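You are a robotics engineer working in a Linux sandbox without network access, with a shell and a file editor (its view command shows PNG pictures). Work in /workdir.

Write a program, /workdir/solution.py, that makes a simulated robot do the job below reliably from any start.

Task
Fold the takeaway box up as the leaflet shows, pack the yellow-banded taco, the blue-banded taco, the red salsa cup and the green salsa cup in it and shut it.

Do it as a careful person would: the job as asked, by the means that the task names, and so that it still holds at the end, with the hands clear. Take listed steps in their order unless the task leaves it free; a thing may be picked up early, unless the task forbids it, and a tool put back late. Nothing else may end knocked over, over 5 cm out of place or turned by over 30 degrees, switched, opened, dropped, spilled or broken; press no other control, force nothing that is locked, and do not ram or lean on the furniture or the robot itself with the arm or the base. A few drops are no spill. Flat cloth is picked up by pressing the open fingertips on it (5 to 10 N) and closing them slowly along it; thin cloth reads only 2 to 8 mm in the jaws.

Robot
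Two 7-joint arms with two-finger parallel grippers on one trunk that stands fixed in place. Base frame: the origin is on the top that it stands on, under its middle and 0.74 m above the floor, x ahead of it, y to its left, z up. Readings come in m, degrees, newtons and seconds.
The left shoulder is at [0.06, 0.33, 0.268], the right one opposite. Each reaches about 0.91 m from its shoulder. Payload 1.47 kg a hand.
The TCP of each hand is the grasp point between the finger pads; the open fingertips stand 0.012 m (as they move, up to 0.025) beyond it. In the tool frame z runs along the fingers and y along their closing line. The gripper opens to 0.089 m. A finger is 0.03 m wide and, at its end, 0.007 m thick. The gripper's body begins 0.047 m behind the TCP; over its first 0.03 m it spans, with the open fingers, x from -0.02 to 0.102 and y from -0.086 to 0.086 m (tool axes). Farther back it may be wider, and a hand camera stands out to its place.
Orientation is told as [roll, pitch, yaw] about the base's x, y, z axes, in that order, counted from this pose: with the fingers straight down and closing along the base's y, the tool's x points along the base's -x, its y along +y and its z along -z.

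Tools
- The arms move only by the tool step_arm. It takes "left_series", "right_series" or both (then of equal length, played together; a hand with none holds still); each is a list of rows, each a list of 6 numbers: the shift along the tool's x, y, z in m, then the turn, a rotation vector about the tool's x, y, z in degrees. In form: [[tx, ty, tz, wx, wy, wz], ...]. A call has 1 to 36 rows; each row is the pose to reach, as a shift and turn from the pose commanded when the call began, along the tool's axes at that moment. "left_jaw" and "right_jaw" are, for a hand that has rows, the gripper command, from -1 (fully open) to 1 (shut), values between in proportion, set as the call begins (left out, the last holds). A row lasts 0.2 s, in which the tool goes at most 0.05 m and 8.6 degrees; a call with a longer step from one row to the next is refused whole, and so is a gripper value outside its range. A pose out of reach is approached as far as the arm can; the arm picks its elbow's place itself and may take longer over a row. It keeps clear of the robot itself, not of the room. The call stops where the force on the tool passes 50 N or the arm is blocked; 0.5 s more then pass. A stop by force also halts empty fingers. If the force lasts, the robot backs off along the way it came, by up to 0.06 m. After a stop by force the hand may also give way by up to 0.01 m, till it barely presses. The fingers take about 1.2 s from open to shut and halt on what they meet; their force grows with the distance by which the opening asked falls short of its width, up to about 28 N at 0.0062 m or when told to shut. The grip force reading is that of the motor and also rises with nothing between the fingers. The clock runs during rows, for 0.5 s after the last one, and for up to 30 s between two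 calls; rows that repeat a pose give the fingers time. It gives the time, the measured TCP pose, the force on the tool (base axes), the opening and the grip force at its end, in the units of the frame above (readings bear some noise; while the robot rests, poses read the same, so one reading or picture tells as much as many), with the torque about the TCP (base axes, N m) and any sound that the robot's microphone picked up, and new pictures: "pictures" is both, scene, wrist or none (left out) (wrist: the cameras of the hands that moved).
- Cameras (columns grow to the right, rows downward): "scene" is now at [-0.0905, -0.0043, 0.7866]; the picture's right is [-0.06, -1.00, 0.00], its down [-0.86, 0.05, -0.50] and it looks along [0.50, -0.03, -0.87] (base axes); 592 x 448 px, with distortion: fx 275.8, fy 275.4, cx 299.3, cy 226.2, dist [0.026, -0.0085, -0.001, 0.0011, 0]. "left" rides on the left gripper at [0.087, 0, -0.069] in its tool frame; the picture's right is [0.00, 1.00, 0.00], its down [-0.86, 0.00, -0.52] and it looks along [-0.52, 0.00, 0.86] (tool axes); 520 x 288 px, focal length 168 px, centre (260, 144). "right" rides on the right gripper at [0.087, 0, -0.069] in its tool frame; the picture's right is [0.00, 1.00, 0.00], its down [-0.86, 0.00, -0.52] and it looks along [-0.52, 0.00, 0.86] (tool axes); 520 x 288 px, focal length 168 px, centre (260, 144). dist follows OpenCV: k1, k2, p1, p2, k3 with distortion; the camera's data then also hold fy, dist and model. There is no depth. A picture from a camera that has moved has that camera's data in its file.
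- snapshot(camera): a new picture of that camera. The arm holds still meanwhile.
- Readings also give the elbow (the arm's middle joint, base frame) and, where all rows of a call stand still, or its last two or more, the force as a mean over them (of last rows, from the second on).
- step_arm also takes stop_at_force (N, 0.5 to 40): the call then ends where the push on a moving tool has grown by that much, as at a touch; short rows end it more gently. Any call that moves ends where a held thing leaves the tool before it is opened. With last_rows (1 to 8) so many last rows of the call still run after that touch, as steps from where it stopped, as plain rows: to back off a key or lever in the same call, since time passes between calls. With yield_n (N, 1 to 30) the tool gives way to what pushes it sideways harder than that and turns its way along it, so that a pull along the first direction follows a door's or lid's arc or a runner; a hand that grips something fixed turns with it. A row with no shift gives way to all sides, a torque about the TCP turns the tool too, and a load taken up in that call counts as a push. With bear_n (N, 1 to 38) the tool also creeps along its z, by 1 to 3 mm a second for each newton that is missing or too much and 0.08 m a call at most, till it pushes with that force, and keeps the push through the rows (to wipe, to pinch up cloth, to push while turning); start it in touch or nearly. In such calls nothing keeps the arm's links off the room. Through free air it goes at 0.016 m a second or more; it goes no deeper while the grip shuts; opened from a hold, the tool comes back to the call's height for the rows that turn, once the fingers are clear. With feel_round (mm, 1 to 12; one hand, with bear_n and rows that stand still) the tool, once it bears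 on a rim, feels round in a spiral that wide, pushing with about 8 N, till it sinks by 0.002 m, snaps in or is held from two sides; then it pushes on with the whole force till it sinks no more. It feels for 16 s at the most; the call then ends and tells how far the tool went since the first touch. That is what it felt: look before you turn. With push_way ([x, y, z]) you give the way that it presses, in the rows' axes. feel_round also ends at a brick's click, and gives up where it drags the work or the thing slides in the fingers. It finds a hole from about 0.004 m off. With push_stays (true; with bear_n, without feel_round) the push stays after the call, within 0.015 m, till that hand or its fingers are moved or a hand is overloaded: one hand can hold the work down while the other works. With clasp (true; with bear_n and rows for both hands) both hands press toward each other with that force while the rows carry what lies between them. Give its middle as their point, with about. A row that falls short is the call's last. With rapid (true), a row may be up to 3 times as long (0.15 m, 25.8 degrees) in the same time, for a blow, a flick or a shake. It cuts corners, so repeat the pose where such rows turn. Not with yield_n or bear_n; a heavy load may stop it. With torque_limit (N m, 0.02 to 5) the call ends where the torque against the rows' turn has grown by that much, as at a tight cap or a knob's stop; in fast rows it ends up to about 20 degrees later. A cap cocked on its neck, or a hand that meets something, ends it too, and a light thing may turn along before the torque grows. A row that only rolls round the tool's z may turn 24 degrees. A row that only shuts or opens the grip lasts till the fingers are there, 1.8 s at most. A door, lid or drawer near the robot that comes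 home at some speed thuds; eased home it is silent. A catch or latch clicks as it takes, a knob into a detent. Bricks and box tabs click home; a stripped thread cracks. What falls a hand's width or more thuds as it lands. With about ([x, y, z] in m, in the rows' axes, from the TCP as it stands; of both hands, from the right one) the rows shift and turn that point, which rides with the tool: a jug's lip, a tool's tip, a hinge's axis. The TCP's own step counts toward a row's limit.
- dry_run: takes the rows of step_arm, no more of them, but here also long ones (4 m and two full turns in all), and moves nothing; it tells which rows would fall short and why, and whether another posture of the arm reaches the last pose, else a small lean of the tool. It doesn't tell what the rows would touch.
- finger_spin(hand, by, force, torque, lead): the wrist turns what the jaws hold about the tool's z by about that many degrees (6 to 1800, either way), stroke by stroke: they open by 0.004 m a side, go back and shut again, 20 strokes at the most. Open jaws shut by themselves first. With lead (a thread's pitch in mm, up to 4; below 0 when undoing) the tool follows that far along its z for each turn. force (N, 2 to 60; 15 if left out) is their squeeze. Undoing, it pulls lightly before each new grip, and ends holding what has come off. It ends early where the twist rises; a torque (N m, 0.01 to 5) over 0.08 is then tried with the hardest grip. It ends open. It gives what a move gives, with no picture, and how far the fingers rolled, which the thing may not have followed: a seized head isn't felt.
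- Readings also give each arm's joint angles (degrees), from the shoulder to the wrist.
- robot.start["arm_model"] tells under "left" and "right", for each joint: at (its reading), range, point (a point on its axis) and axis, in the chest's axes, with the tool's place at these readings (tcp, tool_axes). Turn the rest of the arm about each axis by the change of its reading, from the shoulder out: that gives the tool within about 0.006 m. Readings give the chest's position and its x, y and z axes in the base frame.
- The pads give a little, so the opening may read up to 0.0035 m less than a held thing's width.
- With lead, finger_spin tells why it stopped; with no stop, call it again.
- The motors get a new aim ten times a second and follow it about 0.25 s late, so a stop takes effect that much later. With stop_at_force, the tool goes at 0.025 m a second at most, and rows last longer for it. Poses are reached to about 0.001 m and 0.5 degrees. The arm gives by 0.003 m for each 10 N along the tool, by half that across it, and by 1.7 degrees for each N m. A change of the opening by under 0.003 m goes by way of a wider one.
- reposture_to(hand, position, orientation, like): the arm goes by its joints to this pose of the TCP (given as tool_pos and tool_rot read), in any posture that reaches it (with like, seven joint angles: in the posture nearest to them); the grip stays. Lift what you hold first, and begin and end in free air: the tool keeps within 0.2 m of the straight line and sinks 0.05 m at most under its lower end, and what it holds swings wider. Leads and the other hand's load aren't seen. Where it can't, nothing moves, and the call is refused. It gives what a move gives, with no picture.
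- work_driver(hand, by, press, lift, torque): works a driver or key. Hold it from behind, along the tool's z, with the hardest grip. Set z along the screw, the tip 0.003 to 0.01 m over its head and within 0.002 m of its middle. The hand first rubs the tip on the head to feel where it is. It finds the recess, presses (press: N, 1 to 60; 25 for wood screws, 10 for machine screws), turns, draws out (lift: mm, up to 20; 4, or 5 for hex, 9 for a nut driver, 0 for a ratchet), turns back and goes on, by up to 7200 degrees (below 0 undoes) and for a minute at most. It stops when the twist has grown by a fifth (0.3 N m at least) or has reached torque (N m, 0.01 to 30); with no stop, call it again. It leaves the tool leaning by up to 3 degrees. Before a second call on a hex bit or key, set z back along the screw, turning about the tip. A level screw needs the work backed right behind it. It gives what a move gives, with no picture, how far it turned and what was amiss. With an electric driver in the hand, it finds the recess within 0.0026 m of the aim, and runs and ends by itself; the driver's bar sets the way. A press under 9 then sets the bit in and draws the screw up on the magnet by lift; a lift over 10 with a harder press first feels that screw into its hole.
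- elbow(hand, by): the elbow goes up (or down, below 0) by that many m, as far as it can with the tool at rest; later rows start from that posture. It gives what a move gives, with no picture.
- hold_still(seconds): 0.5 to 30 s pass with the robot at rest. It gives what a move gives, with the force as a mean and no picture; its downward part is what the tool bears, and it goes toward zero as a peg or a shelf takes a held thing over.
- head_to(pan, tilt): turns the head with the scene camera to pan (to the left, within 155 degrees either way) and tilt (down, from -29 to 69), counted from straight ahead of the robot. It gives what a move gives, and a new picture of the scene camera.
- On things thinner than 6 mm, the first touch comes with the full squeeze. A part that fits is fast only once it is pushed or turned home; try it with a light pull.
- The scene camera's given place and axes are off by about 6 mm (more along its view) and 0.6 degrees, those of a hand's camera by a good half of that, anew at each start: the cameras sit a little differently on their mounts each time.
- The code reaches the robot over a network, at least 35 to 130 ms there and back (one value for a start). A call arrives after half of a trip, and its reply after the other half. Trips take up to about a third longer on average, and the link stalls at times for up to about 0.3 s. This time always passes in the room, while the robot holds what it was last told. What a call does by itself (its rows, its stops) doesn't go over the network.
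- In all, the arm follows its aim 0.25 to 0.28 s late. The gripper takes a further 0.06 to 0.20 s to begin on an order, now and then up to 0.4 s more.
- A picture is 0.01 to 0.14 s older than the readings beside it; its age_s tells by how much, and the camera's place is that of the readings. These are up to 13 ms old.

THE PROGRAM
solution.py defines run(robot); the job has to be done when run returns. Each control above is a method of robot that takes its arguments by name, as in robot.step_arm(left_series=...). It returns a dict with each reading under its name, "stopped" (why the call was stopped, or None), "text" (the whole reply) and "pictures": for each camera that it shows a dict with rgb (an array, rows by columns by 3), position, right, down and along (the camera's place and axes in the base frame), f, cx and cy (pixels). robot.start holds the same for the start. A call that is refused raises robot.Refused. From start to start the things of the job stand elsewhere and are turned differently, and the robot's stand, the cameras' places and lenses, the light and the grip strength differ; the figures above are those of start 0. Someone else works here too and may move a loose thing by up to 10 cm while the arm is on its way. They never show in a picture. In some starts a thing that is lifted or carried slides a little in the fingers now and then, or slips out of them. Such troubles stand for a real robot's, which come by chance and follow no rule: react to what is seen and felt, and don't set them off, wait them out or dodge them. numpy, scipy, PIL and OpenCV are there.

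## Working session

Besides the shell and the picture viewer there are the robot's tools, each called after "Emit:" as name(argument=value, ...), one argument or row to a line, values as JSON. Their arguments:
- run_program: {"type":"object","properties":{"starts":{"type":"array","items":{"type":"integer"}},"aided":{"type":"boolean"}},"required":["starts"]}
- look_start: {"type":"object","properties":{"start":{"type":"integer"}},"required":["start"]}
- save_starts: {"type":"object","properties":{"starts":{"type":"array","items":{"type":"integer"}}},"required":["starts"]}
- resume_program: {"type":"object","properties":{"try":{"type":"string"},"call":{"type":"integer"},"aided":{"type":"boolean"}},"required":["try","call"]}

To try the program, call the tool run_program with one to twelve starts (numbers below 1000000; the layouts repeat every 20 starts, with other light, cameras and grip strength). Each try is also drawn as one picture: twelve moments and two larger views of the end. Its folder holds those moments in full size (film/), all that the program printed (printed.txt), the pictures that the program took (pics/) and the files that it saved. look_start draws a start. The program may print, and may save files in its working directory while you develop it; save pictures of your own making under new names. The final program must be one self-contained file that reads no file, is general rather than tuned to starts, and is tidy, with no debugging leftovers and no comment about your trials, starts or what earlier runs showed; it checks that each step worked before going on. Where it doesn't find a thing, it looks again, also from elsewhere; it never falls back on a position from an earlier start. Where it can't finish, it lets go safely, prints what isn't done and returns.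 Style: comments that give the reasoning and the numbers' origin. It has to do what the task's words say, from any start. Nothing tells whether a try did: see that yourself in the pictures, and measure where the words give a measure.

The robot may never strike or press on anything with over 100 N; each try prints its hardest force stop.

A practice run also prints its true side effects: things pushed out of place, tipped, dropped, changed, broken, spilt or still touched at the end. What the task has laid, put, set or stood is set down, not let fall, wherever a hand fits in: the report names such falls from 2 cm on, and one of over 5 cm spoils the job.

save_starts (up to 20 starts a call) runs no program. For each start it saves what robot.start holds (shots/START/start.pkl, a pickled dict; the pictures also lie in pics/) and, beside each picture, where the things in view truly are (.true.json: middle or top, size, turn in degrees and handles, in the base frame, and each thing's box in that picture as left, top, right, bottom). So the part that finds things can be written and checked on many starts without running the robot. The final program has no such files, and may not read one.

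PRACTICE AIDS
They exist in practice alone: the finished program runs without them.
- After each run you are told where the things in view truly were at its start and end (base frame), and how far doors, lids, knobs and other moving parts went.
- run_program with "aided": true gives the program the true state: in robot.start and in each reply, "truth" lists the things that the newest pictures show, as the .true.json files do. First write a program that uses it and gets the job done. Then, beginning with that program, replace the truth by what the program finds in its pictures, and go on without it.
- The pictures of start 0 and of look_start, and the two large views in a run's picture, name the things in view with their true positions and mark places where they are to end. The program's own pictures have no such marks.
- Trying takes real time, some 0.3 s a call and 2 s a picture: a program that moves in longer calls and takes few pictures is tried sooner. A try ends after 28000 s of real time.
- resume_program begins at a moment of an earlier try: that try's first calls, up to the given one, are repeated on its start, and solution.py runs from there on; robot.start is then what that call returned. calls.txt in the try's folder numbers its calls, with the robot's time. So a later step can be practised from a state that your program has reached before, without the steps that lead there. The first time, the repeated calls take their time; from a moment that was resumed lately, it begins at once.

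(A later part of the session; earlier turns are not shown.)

```bash
cd /workdir; head -64 runs/079*/log.txt | cut -c1-230
```

```text
RESTORE /workdir/runs/073_start19/state.pkl 4.0679 shut the lid
REVIEW t1091.8 at[0.337,-0.018,0] err[0.9,-0.3,-0.0] fit0.94 front=88 back=85 tuck=51 LO=90 LR=89 LI=91 LFE=90 LBE=90 LW=98 RO=90 RR=89/85 RI=91 RFE=90 RBE=90 RW=96
  joints [23,-4,-4,128,21,67,54] [24,-7,-10,131,19,69,50]
FOOD yelIN[2,-60,17]y1t0 bluIN[1,-21,17]y1t0 redIN[-30,39,18]y30t0 greIN[25,42,18]y75t0
==== shut the lid t1091.8 cpu2 real953
  stand_by:3T t1095 R[57,-234,179] e[-2,-3,-1] F[-1,-1,0] w88.4 g0 
  shut:37T t1100 L[-84,14,246] e[2,3,5] F[0,0,0] w62.1 g0 
      joints [28,-32,30,140,15,57,139] [18,-10,-15,133,14,72,42]
      truth {'tuck': 52, 'lid': 1, 'LW': 96, 'RW': 96, 'RR': 85, 'RO': 90, 'RI': 94, 'back': 86, 'LR': 90, 'LI': 89, 'LO': 90, 'front': 91} box[-1, 0, 2] crease[-75, 184] edge[-36, 218]
  shut:39 t1103 L[-66,12,197] e[1,1,1] F[-1,0,1] w62.1 g0 
      joints [25,-26,32,144,15,48,138] [18,-10,-15,133,14,72,42]
      truth {'tuck': 63, 'lid': 7, 'LW': 96, 'RW': 96, 'back': 86, 'LR': 90, 'RR': 85, 'LI': 89, 'LO': 90, 'RO': 90, 'front': 91} box[-1, 0, 2] crease[-63, 184] edge[-15, 204]
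  shut:42 t1105 L[-44,12,192] e[2,1,2] F[0,0,1] w62.1 g0 
      joints [23,-22,31,142,14,47,136] [18,-10,-15,133,14,72,42]
      truth {'tuck': 66, 'lid': 10, 'LW': 96, 'RW': 96, 'LR': 90, 'back': 90, 'RR': 85, 'LI': 89, 'LO': 90, 'front': 91, 'RO': 90} box[-1, 0, 2] crease[-46, 183] edge[4, 196]
  shut:42 t1107 L[-20,11,181] e[2,0,3] F[-1,0,1] w62.1 g0 
      joints [21,-17,30,139,12,46,134] [18,-10,-15,133,14,72,42]
      truth {'tuck': 74, 'lid': 14, 'LW': 96, 'RW': 96, 'LR': 90, 'back': 91, 'RR': 85, 'LI': 89, 'front': 91, 'LO': 90, 'RO': 90} box[-1, 1, 2] crease[-32, 180] edge[20, 181]
  shut:42 t1109 L[-4,12,168] e[2,1,2] F[-1,0,0] w62.1 g0 
      joints [20,-12,29,137,12,46,131] [18,-10,-15,133,14,72,42]
      truth {'tuck': 58, 'lid': 6, 'LW': 96, 'RW': 96, 'LR': 90, 'back': 91, 'RR': 85, 'LI': 89, 'front': 91, 'LO': 90, 'RO': 90} box[16, 0, 2] crease[-31, 183] edge[16, 205]
  shut:42 t1111 L[10,11,154] e[1,0,2] F[-1,0,0] w62.1 g0 
      joints [19,-6,28,134,12,46,129] [18,-10,-15,133,14,72,42]
      truth {'tuck': 58, 'lid': 6, 'LW': 96, 'RW': 96, 'LR': 90, 'back': 91, 'RR': 85, 'LI': 89, 'LO': 90, 'front': 91, 'RO': 90} box[31, -2, 2] crease[-16, 183] edge[30, 206]
  shut:44T t1120 R[-94,-20,30] e[0,0,-1] F[0,1,0] w49.7 g0 
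      joints [19,-6,28,134,12,46,129] [59,-8,-4,165,-36,11,-91]
      truth {'tuck': 58, 'lid': 6, 'back': 91, 'LW': 96, 'RW': 96, 'LR': 90, 'RR': 85, 'RO': 90, 'LI': 89, 'LO': 90, 'front': 91} box[31, -2, 2] crease[-16, 183] edge[30, 206]
  shut:45 t1121 R[-80,-12,22] e[1,-1,-2] F[0,0,0] w49.7 g0 
      joints [19,-6,28,134,12,46,129] [57,-3,-4,162,-38,9,-90]
      truth {'tuck': 58, 'back': 91, 'lid': 6, 'LW': 96, 'RO': 90, 'LR': 90, 'LI': 89, 'LO': 90, 'front': 91} box[31, -2, 2] crease[-16, 183] edge[30, 206]
  shut:46 t1123 R[-80,-13,23] e[1,-1,-2] F[0,0,0] w49.7 g0 
      joints [19,-6,28,134,12,46,129] [57,-3,-4,162,-38,9,-90]
      truth {'tuck': 58, 'back': 91, 'lid': 6, 'LW': 96, 'RO': 90, 'LR': 90, 'LI': 89, 'LO': 90, 'front': 91} box[31, -2, 2] crease[-16, 183] edge[30, 206]
  shut:51 t1126 L[16,12,124] e[2,0,3] F[-2,1,6] w63.5 g5 
      joints [19,-2,28,135,10,42,130] [57,-3,-4,162,-38,9,-90]
      truth {'lid': 4, 'tuck': 83, 'back': 91, 'LW': 96, 'LR': 90, 'LI': 89, 'LO': 90, 'front': 91, 'RO': 90, 'RI': 94} box[42, -3, 2] crease[-8, 183] edge[43, 185]
  shut:51 t1128 L[21,12,119] e[7,0,14] F[-1,8,24] w64.2 g6 
      joints [18,2,28,132,8,45,131] [57,-3,-4,162,-38,9,-90]
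      truth {'lid': 8, 'tuck': 85, 'back': 91, 'LW': 96, 'LR': 90, 'LI': 89, 'LO': 90, 'front': 91, 'RI': 94, 'RO': 90} box[44, -4, 2] crease[0, 183] edge[51, 179]
  shut:51 t1129 L[24,12,116] e[12,0,23] F[3,13,40] w64.2 g5 
      joints [18,4,28,129,8,48,130] [57,-3,-4,162,-38,9,-90]
      truth {'lid': 10, 'tuck': 86, 'back': 91, 'LW': 96, 'LR': 90, 'LI': 89, 'LO': 90, 'front': 91, 'RI': 94, 'RO': 90} box[44, -4, 2] crease[6, 182] edge[57, 175]
   !! step_arm ['stopped in row 4 (left hand): the force on the tool passed its limit at 50 N (the readings are from after the stop); the commanded pose is now the measured one']
  shut:53 t1131 L[24,13,113] e[0,0,0] F[7,15,48] w63.0 g2 
      joints [17,7,27,125,8,53,129] [57,-3,-4,162,-38,9,-90]
      truth {'lid': 12, 'tuck': 86, 'back': 91, 'LW': 96, 'LR': 90, 'LI': 89, 'LO': 90, 'front': 91, 'RI': 94, 'RO': 90} box[43, -5, 2] crease[9, 181] edge[59, 173]
PRINT While trying to shut the lid: the left hand was stopped: stopped in row 4 (left hand): the force on the tool passed its limit at 50 N (the readings are from after the stop); the commanded pose is now the measured one.
  back_out:10 t1133 R[-94,-21,91] e[-1,1,1] F[0,-1,0] w49.7 g0 L[24,13,114] e[0,0,0] F[-1,1,5] w63.0 g2
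  back_out:7J t1136 L[25,14,120] e[-1,0,1] F[0,0,1] w83.2 g0 
  back_out:10 t1138 L[34,18,187] e[-2,1,-2] F[0,0,0] w83.2 g0 
  stand_by:3T t1140 L[60,150,177] e[0,1,-1] F[0,0,0] w83.2 g0 
  stand_by:6J t1143 L[61,149,180] e[0,0,0] F[0,0,0] w88.7 g0 
  stand_by:3T t1152 R[56,-147,171] e[0,0,1] F[0,0,0] w49.7 g0 
  stand_by:6J t1155 R[59,-150,180] e[-1,0,1] F[0,0,0] w88.5 g0 
REVIEW t1155.2 at[0.378,-0.021,-2] err[1.6,-0.4,-0.2] fit0.98 front=103/91 back=90 lid=8 tuck=56 LO=90 LR=89 LI=91 LFE=90 LBE=90 LW=96 RO=90 RR=89/85 RI=91 RFE=90 RBE=90 RW=96
  joints [9,-6,10,130,22,68,53] [21,-8,-6,132,19,69,51]
FOOD yelIN[-2,-62,17]y-0t0 bluIN[-1,-22,17]y-0t0 redIN[-31,39,18]y30t0 greIN[23,42,18]y75t0
  stand_by:3T t1159 R[67,-226,180] e[-1,2,0] F[0,0,0] w88.5 g0 
  shut:37T t1163 L[-51,10,234] e[1,-1,-1] F[0,0,0] w62.1 g0 
      joints [8,-22,39,133,18,55,126] [15,-2,-12,125,16,73,41]
      truth {'tuck': 58, 'lid': 6, 'LW': 95, 'RW': 96, 'RR': 85, 'LR': 90, 'RO': 90, 'RI': 94, 'back': 91, 'LI': 89, 'LO': 90, 'front': 91} box[-2, 0, 2] crease[-49, 183] edge[-2, 204]
  shut:39 t1167 L[-37,11,186] e[0,-1,0] F[0,0,1] w62.1 g0 
      joints [7,-16,42,136,16,46,126] [15,-2,-12,125,16,73,41]
      truth {'tuck': 67, 'lid': 11, 'LW': 95, 'RW': 96, 'LR': 90, 'back': 91, 'RR': 85, 'LI': 89, 'LO': 90, 'front': 91, 'RO': 90} box[-2, 0, 2] crease[-37, 181] edge[14, 189]
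```

```bash
cd /workdir; wc -l src/*.py dev/*.py; cat src/00_head.py src/10_card.py
```

```text
    52 src/00_head.py
   118 src/10_card.py
   371 src/20_vision.py
   199 src/30_hands.py
   126 src/40_route.py
   186 src/50_job.py
   391 src/60_fold.py
   172 src/70_food.py
   128 src/80_lid.py
    82 src/90_main.py
     8 dev/build.py
    29 dev/data.py
  1831 dev/final.py
   128 dev/hook.py
    11 dev/lg.py
     3 dev/lib.py
    11 dev/mont.py
    15 dev/rect.py
     3 dev/sub.py
    26 dev/vt.py
  3890 total
"""Fold a takeaway box from its flat blank, pack two tacos and two salsa cups, and shut it.

Order of the work, as on the leaflet: front and back wall up, their ears in, each side wall up
and rolled over the ears till its tabs click, food in, the lid's wings in, lid down with its
flap tucked behind the front wall.

Card springs back by 45 to 70 degrees, so every crease is bent well past its place and held for
some seconds. A flat panel cannot be got at from above, so the blank is worked at the table's
edge, where a finger can come from below. After each step the hands draw back and a jointed
model of the card is fitted to the pictures; it gives the box's place and every fold's angle.

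Lengths are in m and angles in degrees unless said otherwise. The box frame has its origin in
the middle of the box's floor, X toward the front wall, Y to the left and Z up.
"""
import contextlib
import itertools
import math
import re
from functools import partial

import cv2
import numpy as np
from scipy.spatial import cKDTree
from scipy.spatial.transform import Rotation

HANDS = ('left', 'right')
SIDE = {'left': 1, 'right': -1}
OTHER = {'left': 'right', 'right': 'left'}


class GiveUp(Exception):
    """The job cannot be carried on."""


def unit(vector):
    return np.asarray(vector, float) / np.linalg.norm(vector)


def heading(angle):
    """Cosine and sine of an angle."""
    return np.array([math.cos(math.radians(angle)), math.sin(math.radians(angle))])


def turned(rotation_vector):
    """Matrix (or matrices) of a rotation vector in degrees."""
    return Rotation.from_rotvec(rotation_vector, degrees=True).as_matrix()


def wrapped(angle, period=360):
    return (angle + period / 2) % period - period / 2


# ---------------------------------------------------------------------------- the card

HALF_THICK = 0.0015  # the card is 3 mm thick; creases lie in its middle plane


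def blank_panels():
    """name: (parent, point on the crease, direction away from the parent, outline), in mm.

    The outlines are those of the flat blank in the box frame, measured in top views of it.
    """
    def both(half):
        return half + [(x, -y) for x, y in half[::-1]]

    panels = {
        'floor': (None, None, None, both([(64, 98.3), (-64, 98.3)])),
        'front': ('floor', (64, 0), (1, 0),
                  both([(64, 95), (121.2, 95), (121.2, 11), (113, 6)])),
        'back': ('floor', (-64, 0), (-1, 0), both([(-64, 95), (-122.5, 95)])),
        'lid': ('back', (-122.5, 0), (-1, 0), both([(-122.5, 86.5), (-245.5, 86.5)])),
        'tuck': ('lid', (-245.5, 0), (-1, 0),
                 both([(-245.5, 82.4), (-278, 82.4), (-291, 77), (-296.3, 64)])),
    }
    one_side = {
        'outer': ('floor', [(64, 98.3), (64, 156.3), (-64, 156.3), (-64, 98.3)]),
        'rim': ('outer', [(61.5, 156.3), (61.5, 163.2), (-61.5, 163.2), (-61.5, 156.3)]),
        'inner': ('rim', [(61.5, 163.2), (58, 218.5), (46, 218.5), (44, 221.2), (22, 221.2),
                          (20, 218.5), (-20, 218.5), (-22, 221.2), (-44, 221.2), (-46, 218.5),
                          (-58, 218.5), (-61.5, 163.2)]),
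        'front ear': ('front', [(67, 95), (69, 154), (103, 154), (117.6, 129), (120.5, 95)]),
        'back ear': ('back', [(-67, 95), (-69, 154), (-103, 154), (-117.6, 129), (-120.5, 95)]),
        'wing': ('lid', [(-123, 86.5), (-125, 96), (-136.5, 111.5), (-158, 128.3),
                         (-178, 136.8), (-220.7, 136.8), (-240, 86.5)]),
    }
    for hand, s in SIDE.items():
        for name, (parent, outline) in one_side.items():
            parent = f'{hand} {parent}' if parent in one_side else parent
            panels[f'{hand} {name}'] = (parent, (0, outline[0][1] * s), (0, s),
                                        [(x, y * s) for x, y in outline])
    return panels


PANELS = blank_panels()
FOLDS = list(PANELS)[1:]
OUTLINES = {name: np.c_[panel[3], np.zeros(len(panel[3]))] / 1000
            for name, panel in PANELS.items()}


def rim_points(outline, step):
    """Points along an outline, and the outline's direction at each."""
    points, ways = [], []
    for a, b in zip(outline, np.roll(outline, -1, 0)):
        count = max(1, round(np.linalg.norm(b - a) / step))
        points += [a + (b - a) * (i + 0.5) / count for i in range(count)]
        ways += [unit(b - a)] * count
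    return np.array(points), np.array(ways)


def face_points(outline, step):
    """Points that cover a panel, its rim included."""
    flat = outline[:, :2].astype(np.float32)
    low, high = flat.min(0), flat.max(0)
    inside = [(x, y, 0) for x in np.arange(low[0], high[0], step)
              for y in np.arange(low[1], high[1], step)
              if cv2.pointPolygonTest(flat, (float(x), float(y)), False) > 0]
    return np.vstack([outline, rim_points(outline, step)[0]] + inside)


RIMS = {name: rim_points(outline, 0.004) for name, outline in OUTLINES.items()}
FACES = {name: face_points(outline, 0.008) for name, outline in OUTLINES.items()}


class Card(dict):
    """The box's place ('x', 'y', 'turn') and the angle of each fold (0 is flat, 90 is up)."""

    def __init__(self, values=()):
        super().__init__(dict.fromkeys(['x', 'y', 'turn'] + FOLDS, 0.0))
        self.update(values)

    def but(self, changes):
        return Card({**self, **changes})

    @property
    def origin(self):
        return np.array([self['x'], self['y'], 0.0])

    @property
    def axes(self):
        return turned([0, 0, self['turn']])

    def to_box(self, point):
        return self.axes.T @ (point - self.origin)

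    def to_base(self, point):
        return self.origin + self.axes @ point

    def frames(self):
        """For each panel the rotation and shift that take its flat outline to the base frame."""
        bends = turned([np.array([PANELS[n][2][1], -PANELS[n][2][0], 0]) * self[n] for n in FOLDS])
        frames = {'floor': (self.axes, self.origin + [0, 0, HALF_THICK])}
        for name, bend in zip(FOLDS, bends):
            rotation, shift = frames[PANELS[name][0]]
            crease = np.r_[PANELS[name][1], 0] / 1000
            frames[name] = (rotation @ bend, shift + rotation @ (crease - bend @ crease))
        return frames

    def faces(self, between=None):
        """Both faces of every panel (or of those whose plane parts two points), as polygons."""
        return [(OUTLINES[name] + [0, 0, z]) @ rotation.T + shift
                for name, (rotation, shift) in self.frames().items()
                if between is None or np.prod((between - shift) @ rotation[:, 2]) < 0
                for z in (-HALF_THICK, HALF_THICK)]

    def cloud(self):
        """Points all over the card, in the base frame."""
        return np.vstack([FACES[n] @ rotation.T + shift
                          for n, (rotation, shift) in self.frames().items()])
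```

```bash
cd /workdir; cat src/20_vision.py
```

```text
# ---------------------------------------------------------------------------- seeing the card

CARD_TINT = np.array([0.23, 0.34])  # ln(R/G) and ln(G/B) of lit card under neutral light


def ramp(values, middle, width):
    """A soft threshold, from -1 to 1."""
    return np.clip((values - middle) / width, -1, 1)


class Camera:
    """What is learnt about a camera: its error on the mount, and its colour cast."""

    def __init__(self, shift, tilt):
        self.error = np.zeros(6)  # shift and rotation vector in the camera's own axes
        self.doubt = np.repeat([shift, tilt], 3)
        self.cast = np.zeros(2)


class View:
    """One picture, with maps that tell card, cloth and hidden parts from one another."""

    def __init__(self, camera, picture):
        self.camera, self.picture = camera, picture
        self.rgb = picture['rgb'].astype(np.float32)
        self.axes = np.array([picture[k] for k in ('right', 'down', 'along')], float)
        self.focal = np.array([picture['f'], picture.get('fy', picture['f'])])
        self.centre = np.array([picture['cx'], picture['cy']])
        self.size = np.array(self.rgb.shape[1::-1])
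        self.sort_pixels()

    def sort_pixels(self):
        """Colour ratios do not change with shade, so the pixels are sorted by them.

        ln(R/G) is 0.15 or more on card and under 0 on the green and white cloth. ln(G/B) is
        0.3 or more on card, 0.2 on the floor and under 0.12 on the white robot. The fingers
        are nearly black. Where robot or fingers are, the card may be hidden.
        """
        logs = np.log(cv2.GaussianBlur(self.rgb, (0, 0), 0.6) + 3)
        self.red = logs[..., 0] - logs[..., 1] - np.float32(self.camera.cast[0])
        self.warm = logs[..., 1] - logs[..., 2] - np.float32(self.camera.cast[1])
        self.light = np.exp(logs.max(2))
        self.light /= np.median(self.light)
        hidden = (self.light < 0.36) | ((self.warm < 0.11) & (np.abs(self.red) < 0.11))
        hidden = cv2.morphologyEx(hidden.astype(np.uint8), cv2.MORPH_OPEN, np.ones((4, 4)))
        self.shown = 1 - cv2.dilate(hidden, np.ones((5, 5))).astype(np.float32)
        self.card = np.minimum(ramp(self.red, 0.08, 0.05), ramp(self.warm, 0.265, 0.04))
        self.card *= self.shown

    @property
    def place(self):
        return self.picture['position'] + self.camera.error[:3] @ self.axes

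    def project(self, points):
        """Pixels of base frame points. What lies behind the camera lands far outside."""
        seen = (points - self.place) @ (self.axes.T @ turned(self.camera.error[3:]))
        flat = np.clip(seen[..., :2] / np.maximum(seen[..., 2:], 0.01), -30, 30)
        if self.picture.get('dist') is not None:
            k1, k2, p1, p2, k3 = self.picture['dist']
            x, y = flat[..., 0], flat[..., 1]
            r = np.minimum(x * x + y * y, 2.5)  # the lens model holds only inside the picture
            grow = 1 + k1 * r + k2 * r ** 2 + k3 * r ** 3
            flat = np.stack([x * grow + 2 * p1 * x * y + p2 * (r + 2 * x * x),
                             y * grow + p1 * (r + 2 * y * y) + 2 * p2 * x * y], -1)
        return flat * self.focal + self.centre

    def ray(self, pixel):
        """The direction of a pixel; two corrections take up the lens and the mount."""
        aim = np.array(pixel, float)
        for _ in range(3):
            ray = unit(np.r_[(aim - self.centre) / self.focal, 1] @ self.axes)
            aim += pixel - self.project(self.place + ray)
        return ray

    def paint(self, faces):
        """The mask of the pixels that these polygons of the base frame cover."""
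        mask = np.zeros(self.size[::-1], np.uint8)
        if not faces:
            return mask
        corners = np.round(self.project(np.vstack(faces)) * 16).astype(np.int32)
        for polygon in np.split(corners, np.cumsum([len(face) for face in faces[:-1]])):
            cv2.fillPoly(mask, [polygon], 1, shift=4)
        return mask


def sample(image, pixels):
    """An image's values at an array (rows by columns by 2) of pixels; 0 outside it."""
    return cv2.remap(image, pixels.astype(np.float32), None, cv2.INTER_LINEAR)


def cover(views, card):
    """Pixels of card that the model covers, less the pixels of anything else that it covers."""
    faces = card.faces()
    masks = [view.paint(faces) for view in views]
    return sum(cv2.mean(v.card, mask)[0] * cv2.countNonZero(mask) for v, mask in zip(views, masks))


def outline_marks(view, card):
    """Points of the model's silhouette: panel, point on the blank, pixel, outward normal."""
    names, flats, places, ahead = [], [], [], []
    for name, (rotation, shift) in card.frames().items():
        points, ways = RIMS[name]
        both = np.stack([points - [0, 0, HALF_THICK], points + [0, 0, HALF_THICK]])
        names += [name] * len(points)
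        flats.append(both)
        places.append(both @ rotation.T + shift)
        ahead.append((both[0] + 0.001 * ways) @ rotation.T + shift)
    flats, pixels = np.concatenate(flats, 1), view.project(np.concatenate(places, 1))
    along = view.project(np.vstack(ahead)) - pixels[0]
    pace = np.linalg.norm(along, axis=1) + 1e-9
    normals = along[:, ::-1] * [1, -1] / pace[:, None]
    mask = view.paint(card.faces()).astype(np.float32)
    every, marks = np.arange(len(names)), []
    for outward in (normals, -normals):
        # Of the card's two faces the one that reaches farther out makes the silhouette.
        face = (pixels * outward).sum(-1).argmax(0)
        pixel = pixels[face, every]
        across = sample(mask, pixel[:, None] + outward[:, None] * np.array([-3, 1.8, 4])[:, None])
        keep = (across[:, 0] > 0.5) & (across[:, 1:].max(1) < 0.5) & (pace > 0.15)
        keep &= ((pixel > 5) & (pixel < view.size - 6)).all(1)
        marks.append((np.array(names)[keep], flats[face, every][keep], pixel[keep], outward[keep]))
    return [np.concatenate(part) for part in zip(*marks)]


def find_edges(view, pixels, normals, reach):
    """How far along each normal the card ends (NaN where it does not), and which are in sight."""
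    steps = np.arange(-reach - 4, reach + 4.1, 0.5)
    lines = pixels[:, None] + normals[:, None] * steps[:, None]
    card, colour = sample(view.card, lines), sample(view.rgb, lines)
    # Three pixels of card followed by three of something else make a step of 1.
    step = cv2.filter2D(card, -1, np.array([[1.0] * 6 + [0] * 3 + [-1.0] * 6]) / 12)
    best = 8 + (step - 0.25 * np.abs(steps) / reach)[:, 8:-8].argmax(1)
    rows = np.arange(len(pixels))
    # Colour ratios are blurred; the sharpest change of colour near by gives the exact place.
    slope = np.linalg.norm(np.gradient(colour, axis=1), axis=2)
    weights = (slope * np.exp(-((steps - steps[best][:, None]) / 2) ** 2)) ** 4 + 1e-9
    offsets = (weights * steps).sum(1) / weights.sum(1)
    in_sight = sample(view.shown, lines)[:, np.abs(steps) <= 3].min(1) > 0.5
    return np.where(step[rows, best] > 0.6, offsets, np.nan), in_sight


def fit_outline(views, card, doubt, cameras=(), reaches=(10, 7, 5, 3, 3, 2)):
    """Gauss-Newton fit of the model's silhouette to the card's edges in all views.

    doubt gives the values that are free, each with how far it may be off. The errors of the
    given cameras are fitted along with them. Returns the card, and the share of its outline
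    in sight that has an edge within 1.5 pixels.
    """
    card, keys = Card(card), list(doubt)
    spread = np.concatenate([[doubt[k] for k in keys]] + [c.doubt for c in cameras])
    prior = np.concatenate([[card[k] for k in keys]] + [np.zeros(6) for c in cameras])
    values = np.concatenate([[card[k] for k in keys]] + [c.error for c in cameras])

    def apply(values):
        card.update(zip(keys, values))
        for camera, error in zip(cameras, values[len(keys):].reshape(-1, 6)):
            camera.error = error

    def misses(values, matches):
        apply(values)
        frames, out = card.frames(), []
        rotations, shifts = (np.array(part) for part in zip(*frames.values()))
        for view, panel, flats, targets, normals in matches:
            points = np.einsum('nij,nj->ni', rotations[panel], flats) + shifts[panel]
            out.append(((view.project(points) - targets) * normals).sum(1))
        return np.concatenate(out)

    agreed = 0.0
    for reach in reaches:
        matches, in_sight = [], 0
        for view in views:
            names, flats, pixels, normals = outline_marks(view, card)
            if len(names):
                offsets, shown = find_edges(view, pixels, normals, reach)
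                found = np.isfinite(offsets)
                panel = np.array([list(PANELS).index(name) for name in names])
                targets = pixels + normals * offsets[:, None]
                matches.append((view, *(a[found] for a in (panel, flats, targets, normals))))
                in_sight += (shown | found).sum()
        if in_sight < 50:
            return card, 0.0
        miss = misses(values, matches)
        slopes = np.array([misses(values + nudge, matches) - miss
                           for nudge in np.diag(spread * 0.01)]).T / 0.01
        change = np.zeros(len(values))
        for _ in range(4):
            # Neighbouring marks share their errors, so each counts as good to 2 pixels only.
            weights = 0.25 / (1 + ((miss + slopes @ change) / (0.35 * reach)) ** 2)
            change = -np.linalg.solve((slopes.T * weights) @ slopes + np.eye(len(values)),
                                      slopes.T @ (weights * miss) + (values - prior) / spread)
        values = values + change * spread
        agreed = (np.abs(misses(values, matches)) < 1.5).sum() / in_sight
    return card, agreed


def scan(views, card, key, values):
    """The card with one fold set to the value that covers best; a far one must do better."""
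    scores = [cover(views, card.but({key: v})) - 1.5 * abs(v - card[key]) for v in values]
    return card.but({key: values[int(np.argmax(scores))]})


def grid(middle, spans, steps):
    """All combinations of values round a middle, as rows."""
    lines = [m + np.arange(-round(r / s), round(r / s) + 1) * s
             for m, r, s in zip(middle, spans, steps)]
    return np.stack(np.meshgrid(*lines), -1).reshape(-1, len(lines))


def placed(points, places):
    """The points (rows) put at each of the places (rows of x, y, turn)."""
    rotations = turned(np.outer(places[:, 2], [0, 0, 1]))
    return points @ rotations.transpose(0, 2, 1) + (places * [1, 1, 0])[:, None]


def search(views, card, shift, turn):
    """The card moved, by up to shift and turn, to where most of it lies on card pixels."""
    points = card.but({'x': 0, 'y': 0, 'turn': 0}).cloud()[::17]
    best = [card['x'], card['y'], card['turn']]
    for spans, steps in (((shift, shift, turn), (0.015, 0.015, 7.5)),
                         ((0.012, 0.012, 6), (0.004, 0.004, 2))):
        places = grid(best, spans, steps)
        scores = [sum(sample(v.card, v.project(placed(points, part))).sum(1) for v in views)
                  for part in np.array_split(places, len(places) // 1000 + 1)]
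        best = places[np.concatenate(scores).argmax()]
    return card.but(dict(zip(('x', 'y', 'turn'), best)))


def track(views, card, worked, loose):
    """Fit the card. Worked folds may be anywhere, loose ones near their last angle."""
    for key in worked:
        card = scan(views, card, key, np.arange(-60, 125, 6))
    doubt = {key: 8 if key in worked else 2 for key in FOLDS if key in loose or key in worked}
    return fit_outline(views, card, {'x': 0.02, 'y': 0.02, 'turn': 6, **doubt})


def learn_cast(views, card):
    """Measure each camera's colour cast on the flat blank, and sort the pixels anew."""
    for camera in {view.camera for view in views}:
        tints = []
        for view in views:
            if view.camera is camera:
                inside = cv2.erode(view.paint(card.faces()), np.ones((7, 7))) > 0
                inside &= (view.shown > 0) & (view.red > 0.08)
                tints.append(np.c_[view.red[inside], view.warm[inside]])
        if sum(map(len, tints)) > 500:
            camera.cast += np.median(np.vstack(tints), 0) - CARD_TINT
    for view in views:
        view.sort_pixels()


def table_edge(views, card):
    """The x at which the green cloth ends, or None.

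    The cloth hangs down beyond the edge, so only cameras over the table are asked.
    """
    xs, ys = np.arange(0.25, 0.55, 0.001), np.arange(-0.4, 0.4, 0.005)
    table = np.stack([*np.meshgrid(xs, ys), np.zeros((len(ys), len(xs)))], -1)
    ends = []
    for view in views:
        pixels = view.project(table)
        clear = view.shown * (1 - cv2.dilate(view.paint(card.faces()), np.ones((5, 5))))
        cloth = sample(ramp(-view.red, -0.08, 0.05) * clear, pixels)
        step = cv2.filter2D(cloth, -1, np.array([[1.0] * 10 + [0] + [-1.0] * 10]) / 20)
        end = xs[step.argmax(1)]
        ends += list(end[(step.max(1) > 0.7) & (end > view.place[0])])
    return np.median(ends) if len(ends) > 20 else None


# ---------------------------------------------------------------------------- seeing the food

TACOS = ('yellow-banded taco', 'blue-banded taco')
CUPS = ('red salsa cup', 'green salsa cup')
TACO_SIZE = np.array([0.104, 0.039, 0.028])  # measured in top views; the band is 24 mm wide
CUP_WIDTH, CUP_HEIGHT = 0.045, 0.030  # the lid: a 30 mm disc of colour in a white ring


def taco_model():
    """Points on a taco, a bar with round ends, their normals, and which are on the band."""
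    x, angle = grid((0, 90), (0.049, 130), (0.0027, 10)).T
    slim = np.sqrt(1 - (np.maximum(np.abs(x) - 0.034, 0) / 0.018) ** 2)
    normals = np.c_[0 * x, np.cos(np.radians(angle)), np.sin(np.radians(angle))]
    points = normals * slim[:, None] * TACO_SIZE / 2 + np.c_[x, 0 * x, 0 * x + TACO_SIZE[2] / 2]
    return points, normals, np.abs(x) < 0.012


def cup_model():
    """Points on a cup's lid, their normals, and which are on the coloured disc."""
    flat = grid((0, 0), (0.022, 0.022), (0.002, 0.002))
    radius = np.linalg.norm(flat, axis=1)
    flat, radius = flat[radius < CUP_WIDTH / 2], radius[radius < CUP_WIDTH / 2]
    points = np.c_[flat, np.full(len(flat), CUP_HEIGHT)]
    return points, np.tile([0, 0, 1.0], (len(flat), 1)), radius < 0.015


FOOD_MODELS = {**dict.fromkeys(TACOS, taco_model()), **dict.fromkeys(CUPS, cup_model())}


def food_maps(view, name):
    """Where the food's own colour is, and where its foil or white ring may be (-1 to 1).

    The limits lie about half way between each colour's ratios and those of card and cloth.
    """
    red, warm = view.red, view.warm
    colour = {
        'yellow': np.minimum(ramp(warm, 0.8, 0.15), ramp(-np.abs(red - 0.28), -0.25, 0.1)),
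        'blue': np.minimum(ramp(-warm, 0.08, 0.1), ramp(-red, 0.15, 0.1)),
        'red': np.minimum(ramp(red, 0.35, 0.1), ramp(red - warm, 0.25, 0.1)),
        'green': np.minimum(ramp(warm, 0.52, 0.08), ramp(-red, 0.12, 0.08)),
    }[re.match(r'\w+', name).group()]
    colour = np.minimum(colour, ramp(view.light, 0.25, 0.05))
    # Foil and ring are grey or white: less warm than card and less green than the cloth.
    rest = np.minimum(ramp(-warm, -0.33, 0.08), -colour)
    rest = np.minimum(rest, ramp(red + 0.5 * (0.2 - warm), 0.0 if name in TACOS else -0.1, 0.04))
    return colour, rest


def match_food(view, name, maps, clear, place, height):
    """Refine a rough place (x, y, turn). Returns it, and how well colour and rest agree."""
    points, normals, coloured = FOOD_MODELS[name]
    turns = (90, 12, 3) if name in TACOS else (0, 0, 0)
    for shift, turn in zip((0.012, 0.003, 0.001), turns):
        places = grid(place, (shift, shift, turn), (shift / 2, shift / 2, min(turn / 3, 15) or 1))
        at = placed(points + [0, 0, height], places)
        # Each point counts by the area that it shows to the camera.
        facing = (placed(normals, places * [0, 0, 1]) * (view.place - at)).sum(2).clip(0)
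        pixels = view.project(at)
        # What a wall hides counts neither way, but a food that is mostly hidden cannot score.
        weights = facing * sample(clear, pixels)
        scores = np.array([(sample(image, pixels) * weights)[:, part].sum(1)
                           / (0.8 * weights + 0.2 * facing + 1e-9)[:, part].sum(1)
                           for image, part in zip(maps, (coloured, ~coloured))])
        best = scores.sum(0).argmax()
        place = places[best]
    return place, scores[:, best]


def inside(card, point):
    """Whether a point lies over the box's floor, between its walls."""
    return bool((np.abs(card.to_box(np.r_[point[:2], 0])[:2]) < [0.0625, 0.09]).all())


def find_food(views, name, card, edge):
    """Where a food stands (x, y, turn), on the table or in the box, or None.

    Each patch of its colour that is over the table and of about its size (a band or a lid
    shows 2 to 12 square cm) is tried against its model. The good match seen from nearest wins.
    """
    best, best_rank = None, 0.0
    for view in views:
        maps = food_maps(view, name)
        _, _, stats, middles = cv2.connectedComponentsWithStats((maps[0] > 0).astype(np.uint8))
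        for pixels, middle in zip(stats[1:, cv2.CC_STAT_AREA], middles[1:]):
            if pixels < 15:
                continue
            ray = view.ray(middle)
            point = view.place + ray * (0.027 - view.place[2]) / min(ray[2], -1e-3)
            depth = (point - view.place) @ view.axes[2]
            area = pixels * (depth / view.focal[0]) ** 2 * (ray @ view.axes[2])
            on_table = -0.15 < point[0] < edge + 0.04 and abs(point[1]) < 0.65
            # A ray flatter than 25 degrees may pass over the table to things beyond it.
            if ray[2] > -0.42 or not on_table or not 0.00012 < area < 0.0016:
                continue
            clear = 1 - view.paint(card.faces(between=(view.place, point))).astype(np.float32)
            place, scores = match_food(view, name, maps, clear, [*point[:2], 0],
                                       2 * HALF_THICK * inside(card, point))
            rank = scores.mean() ** 3 * math.sqrt(pixels)
            if scores[0] > 0.35 and scores[1] > 0.15 and rank > best_rank:
                best, best_rank = place, rank
    return best
```

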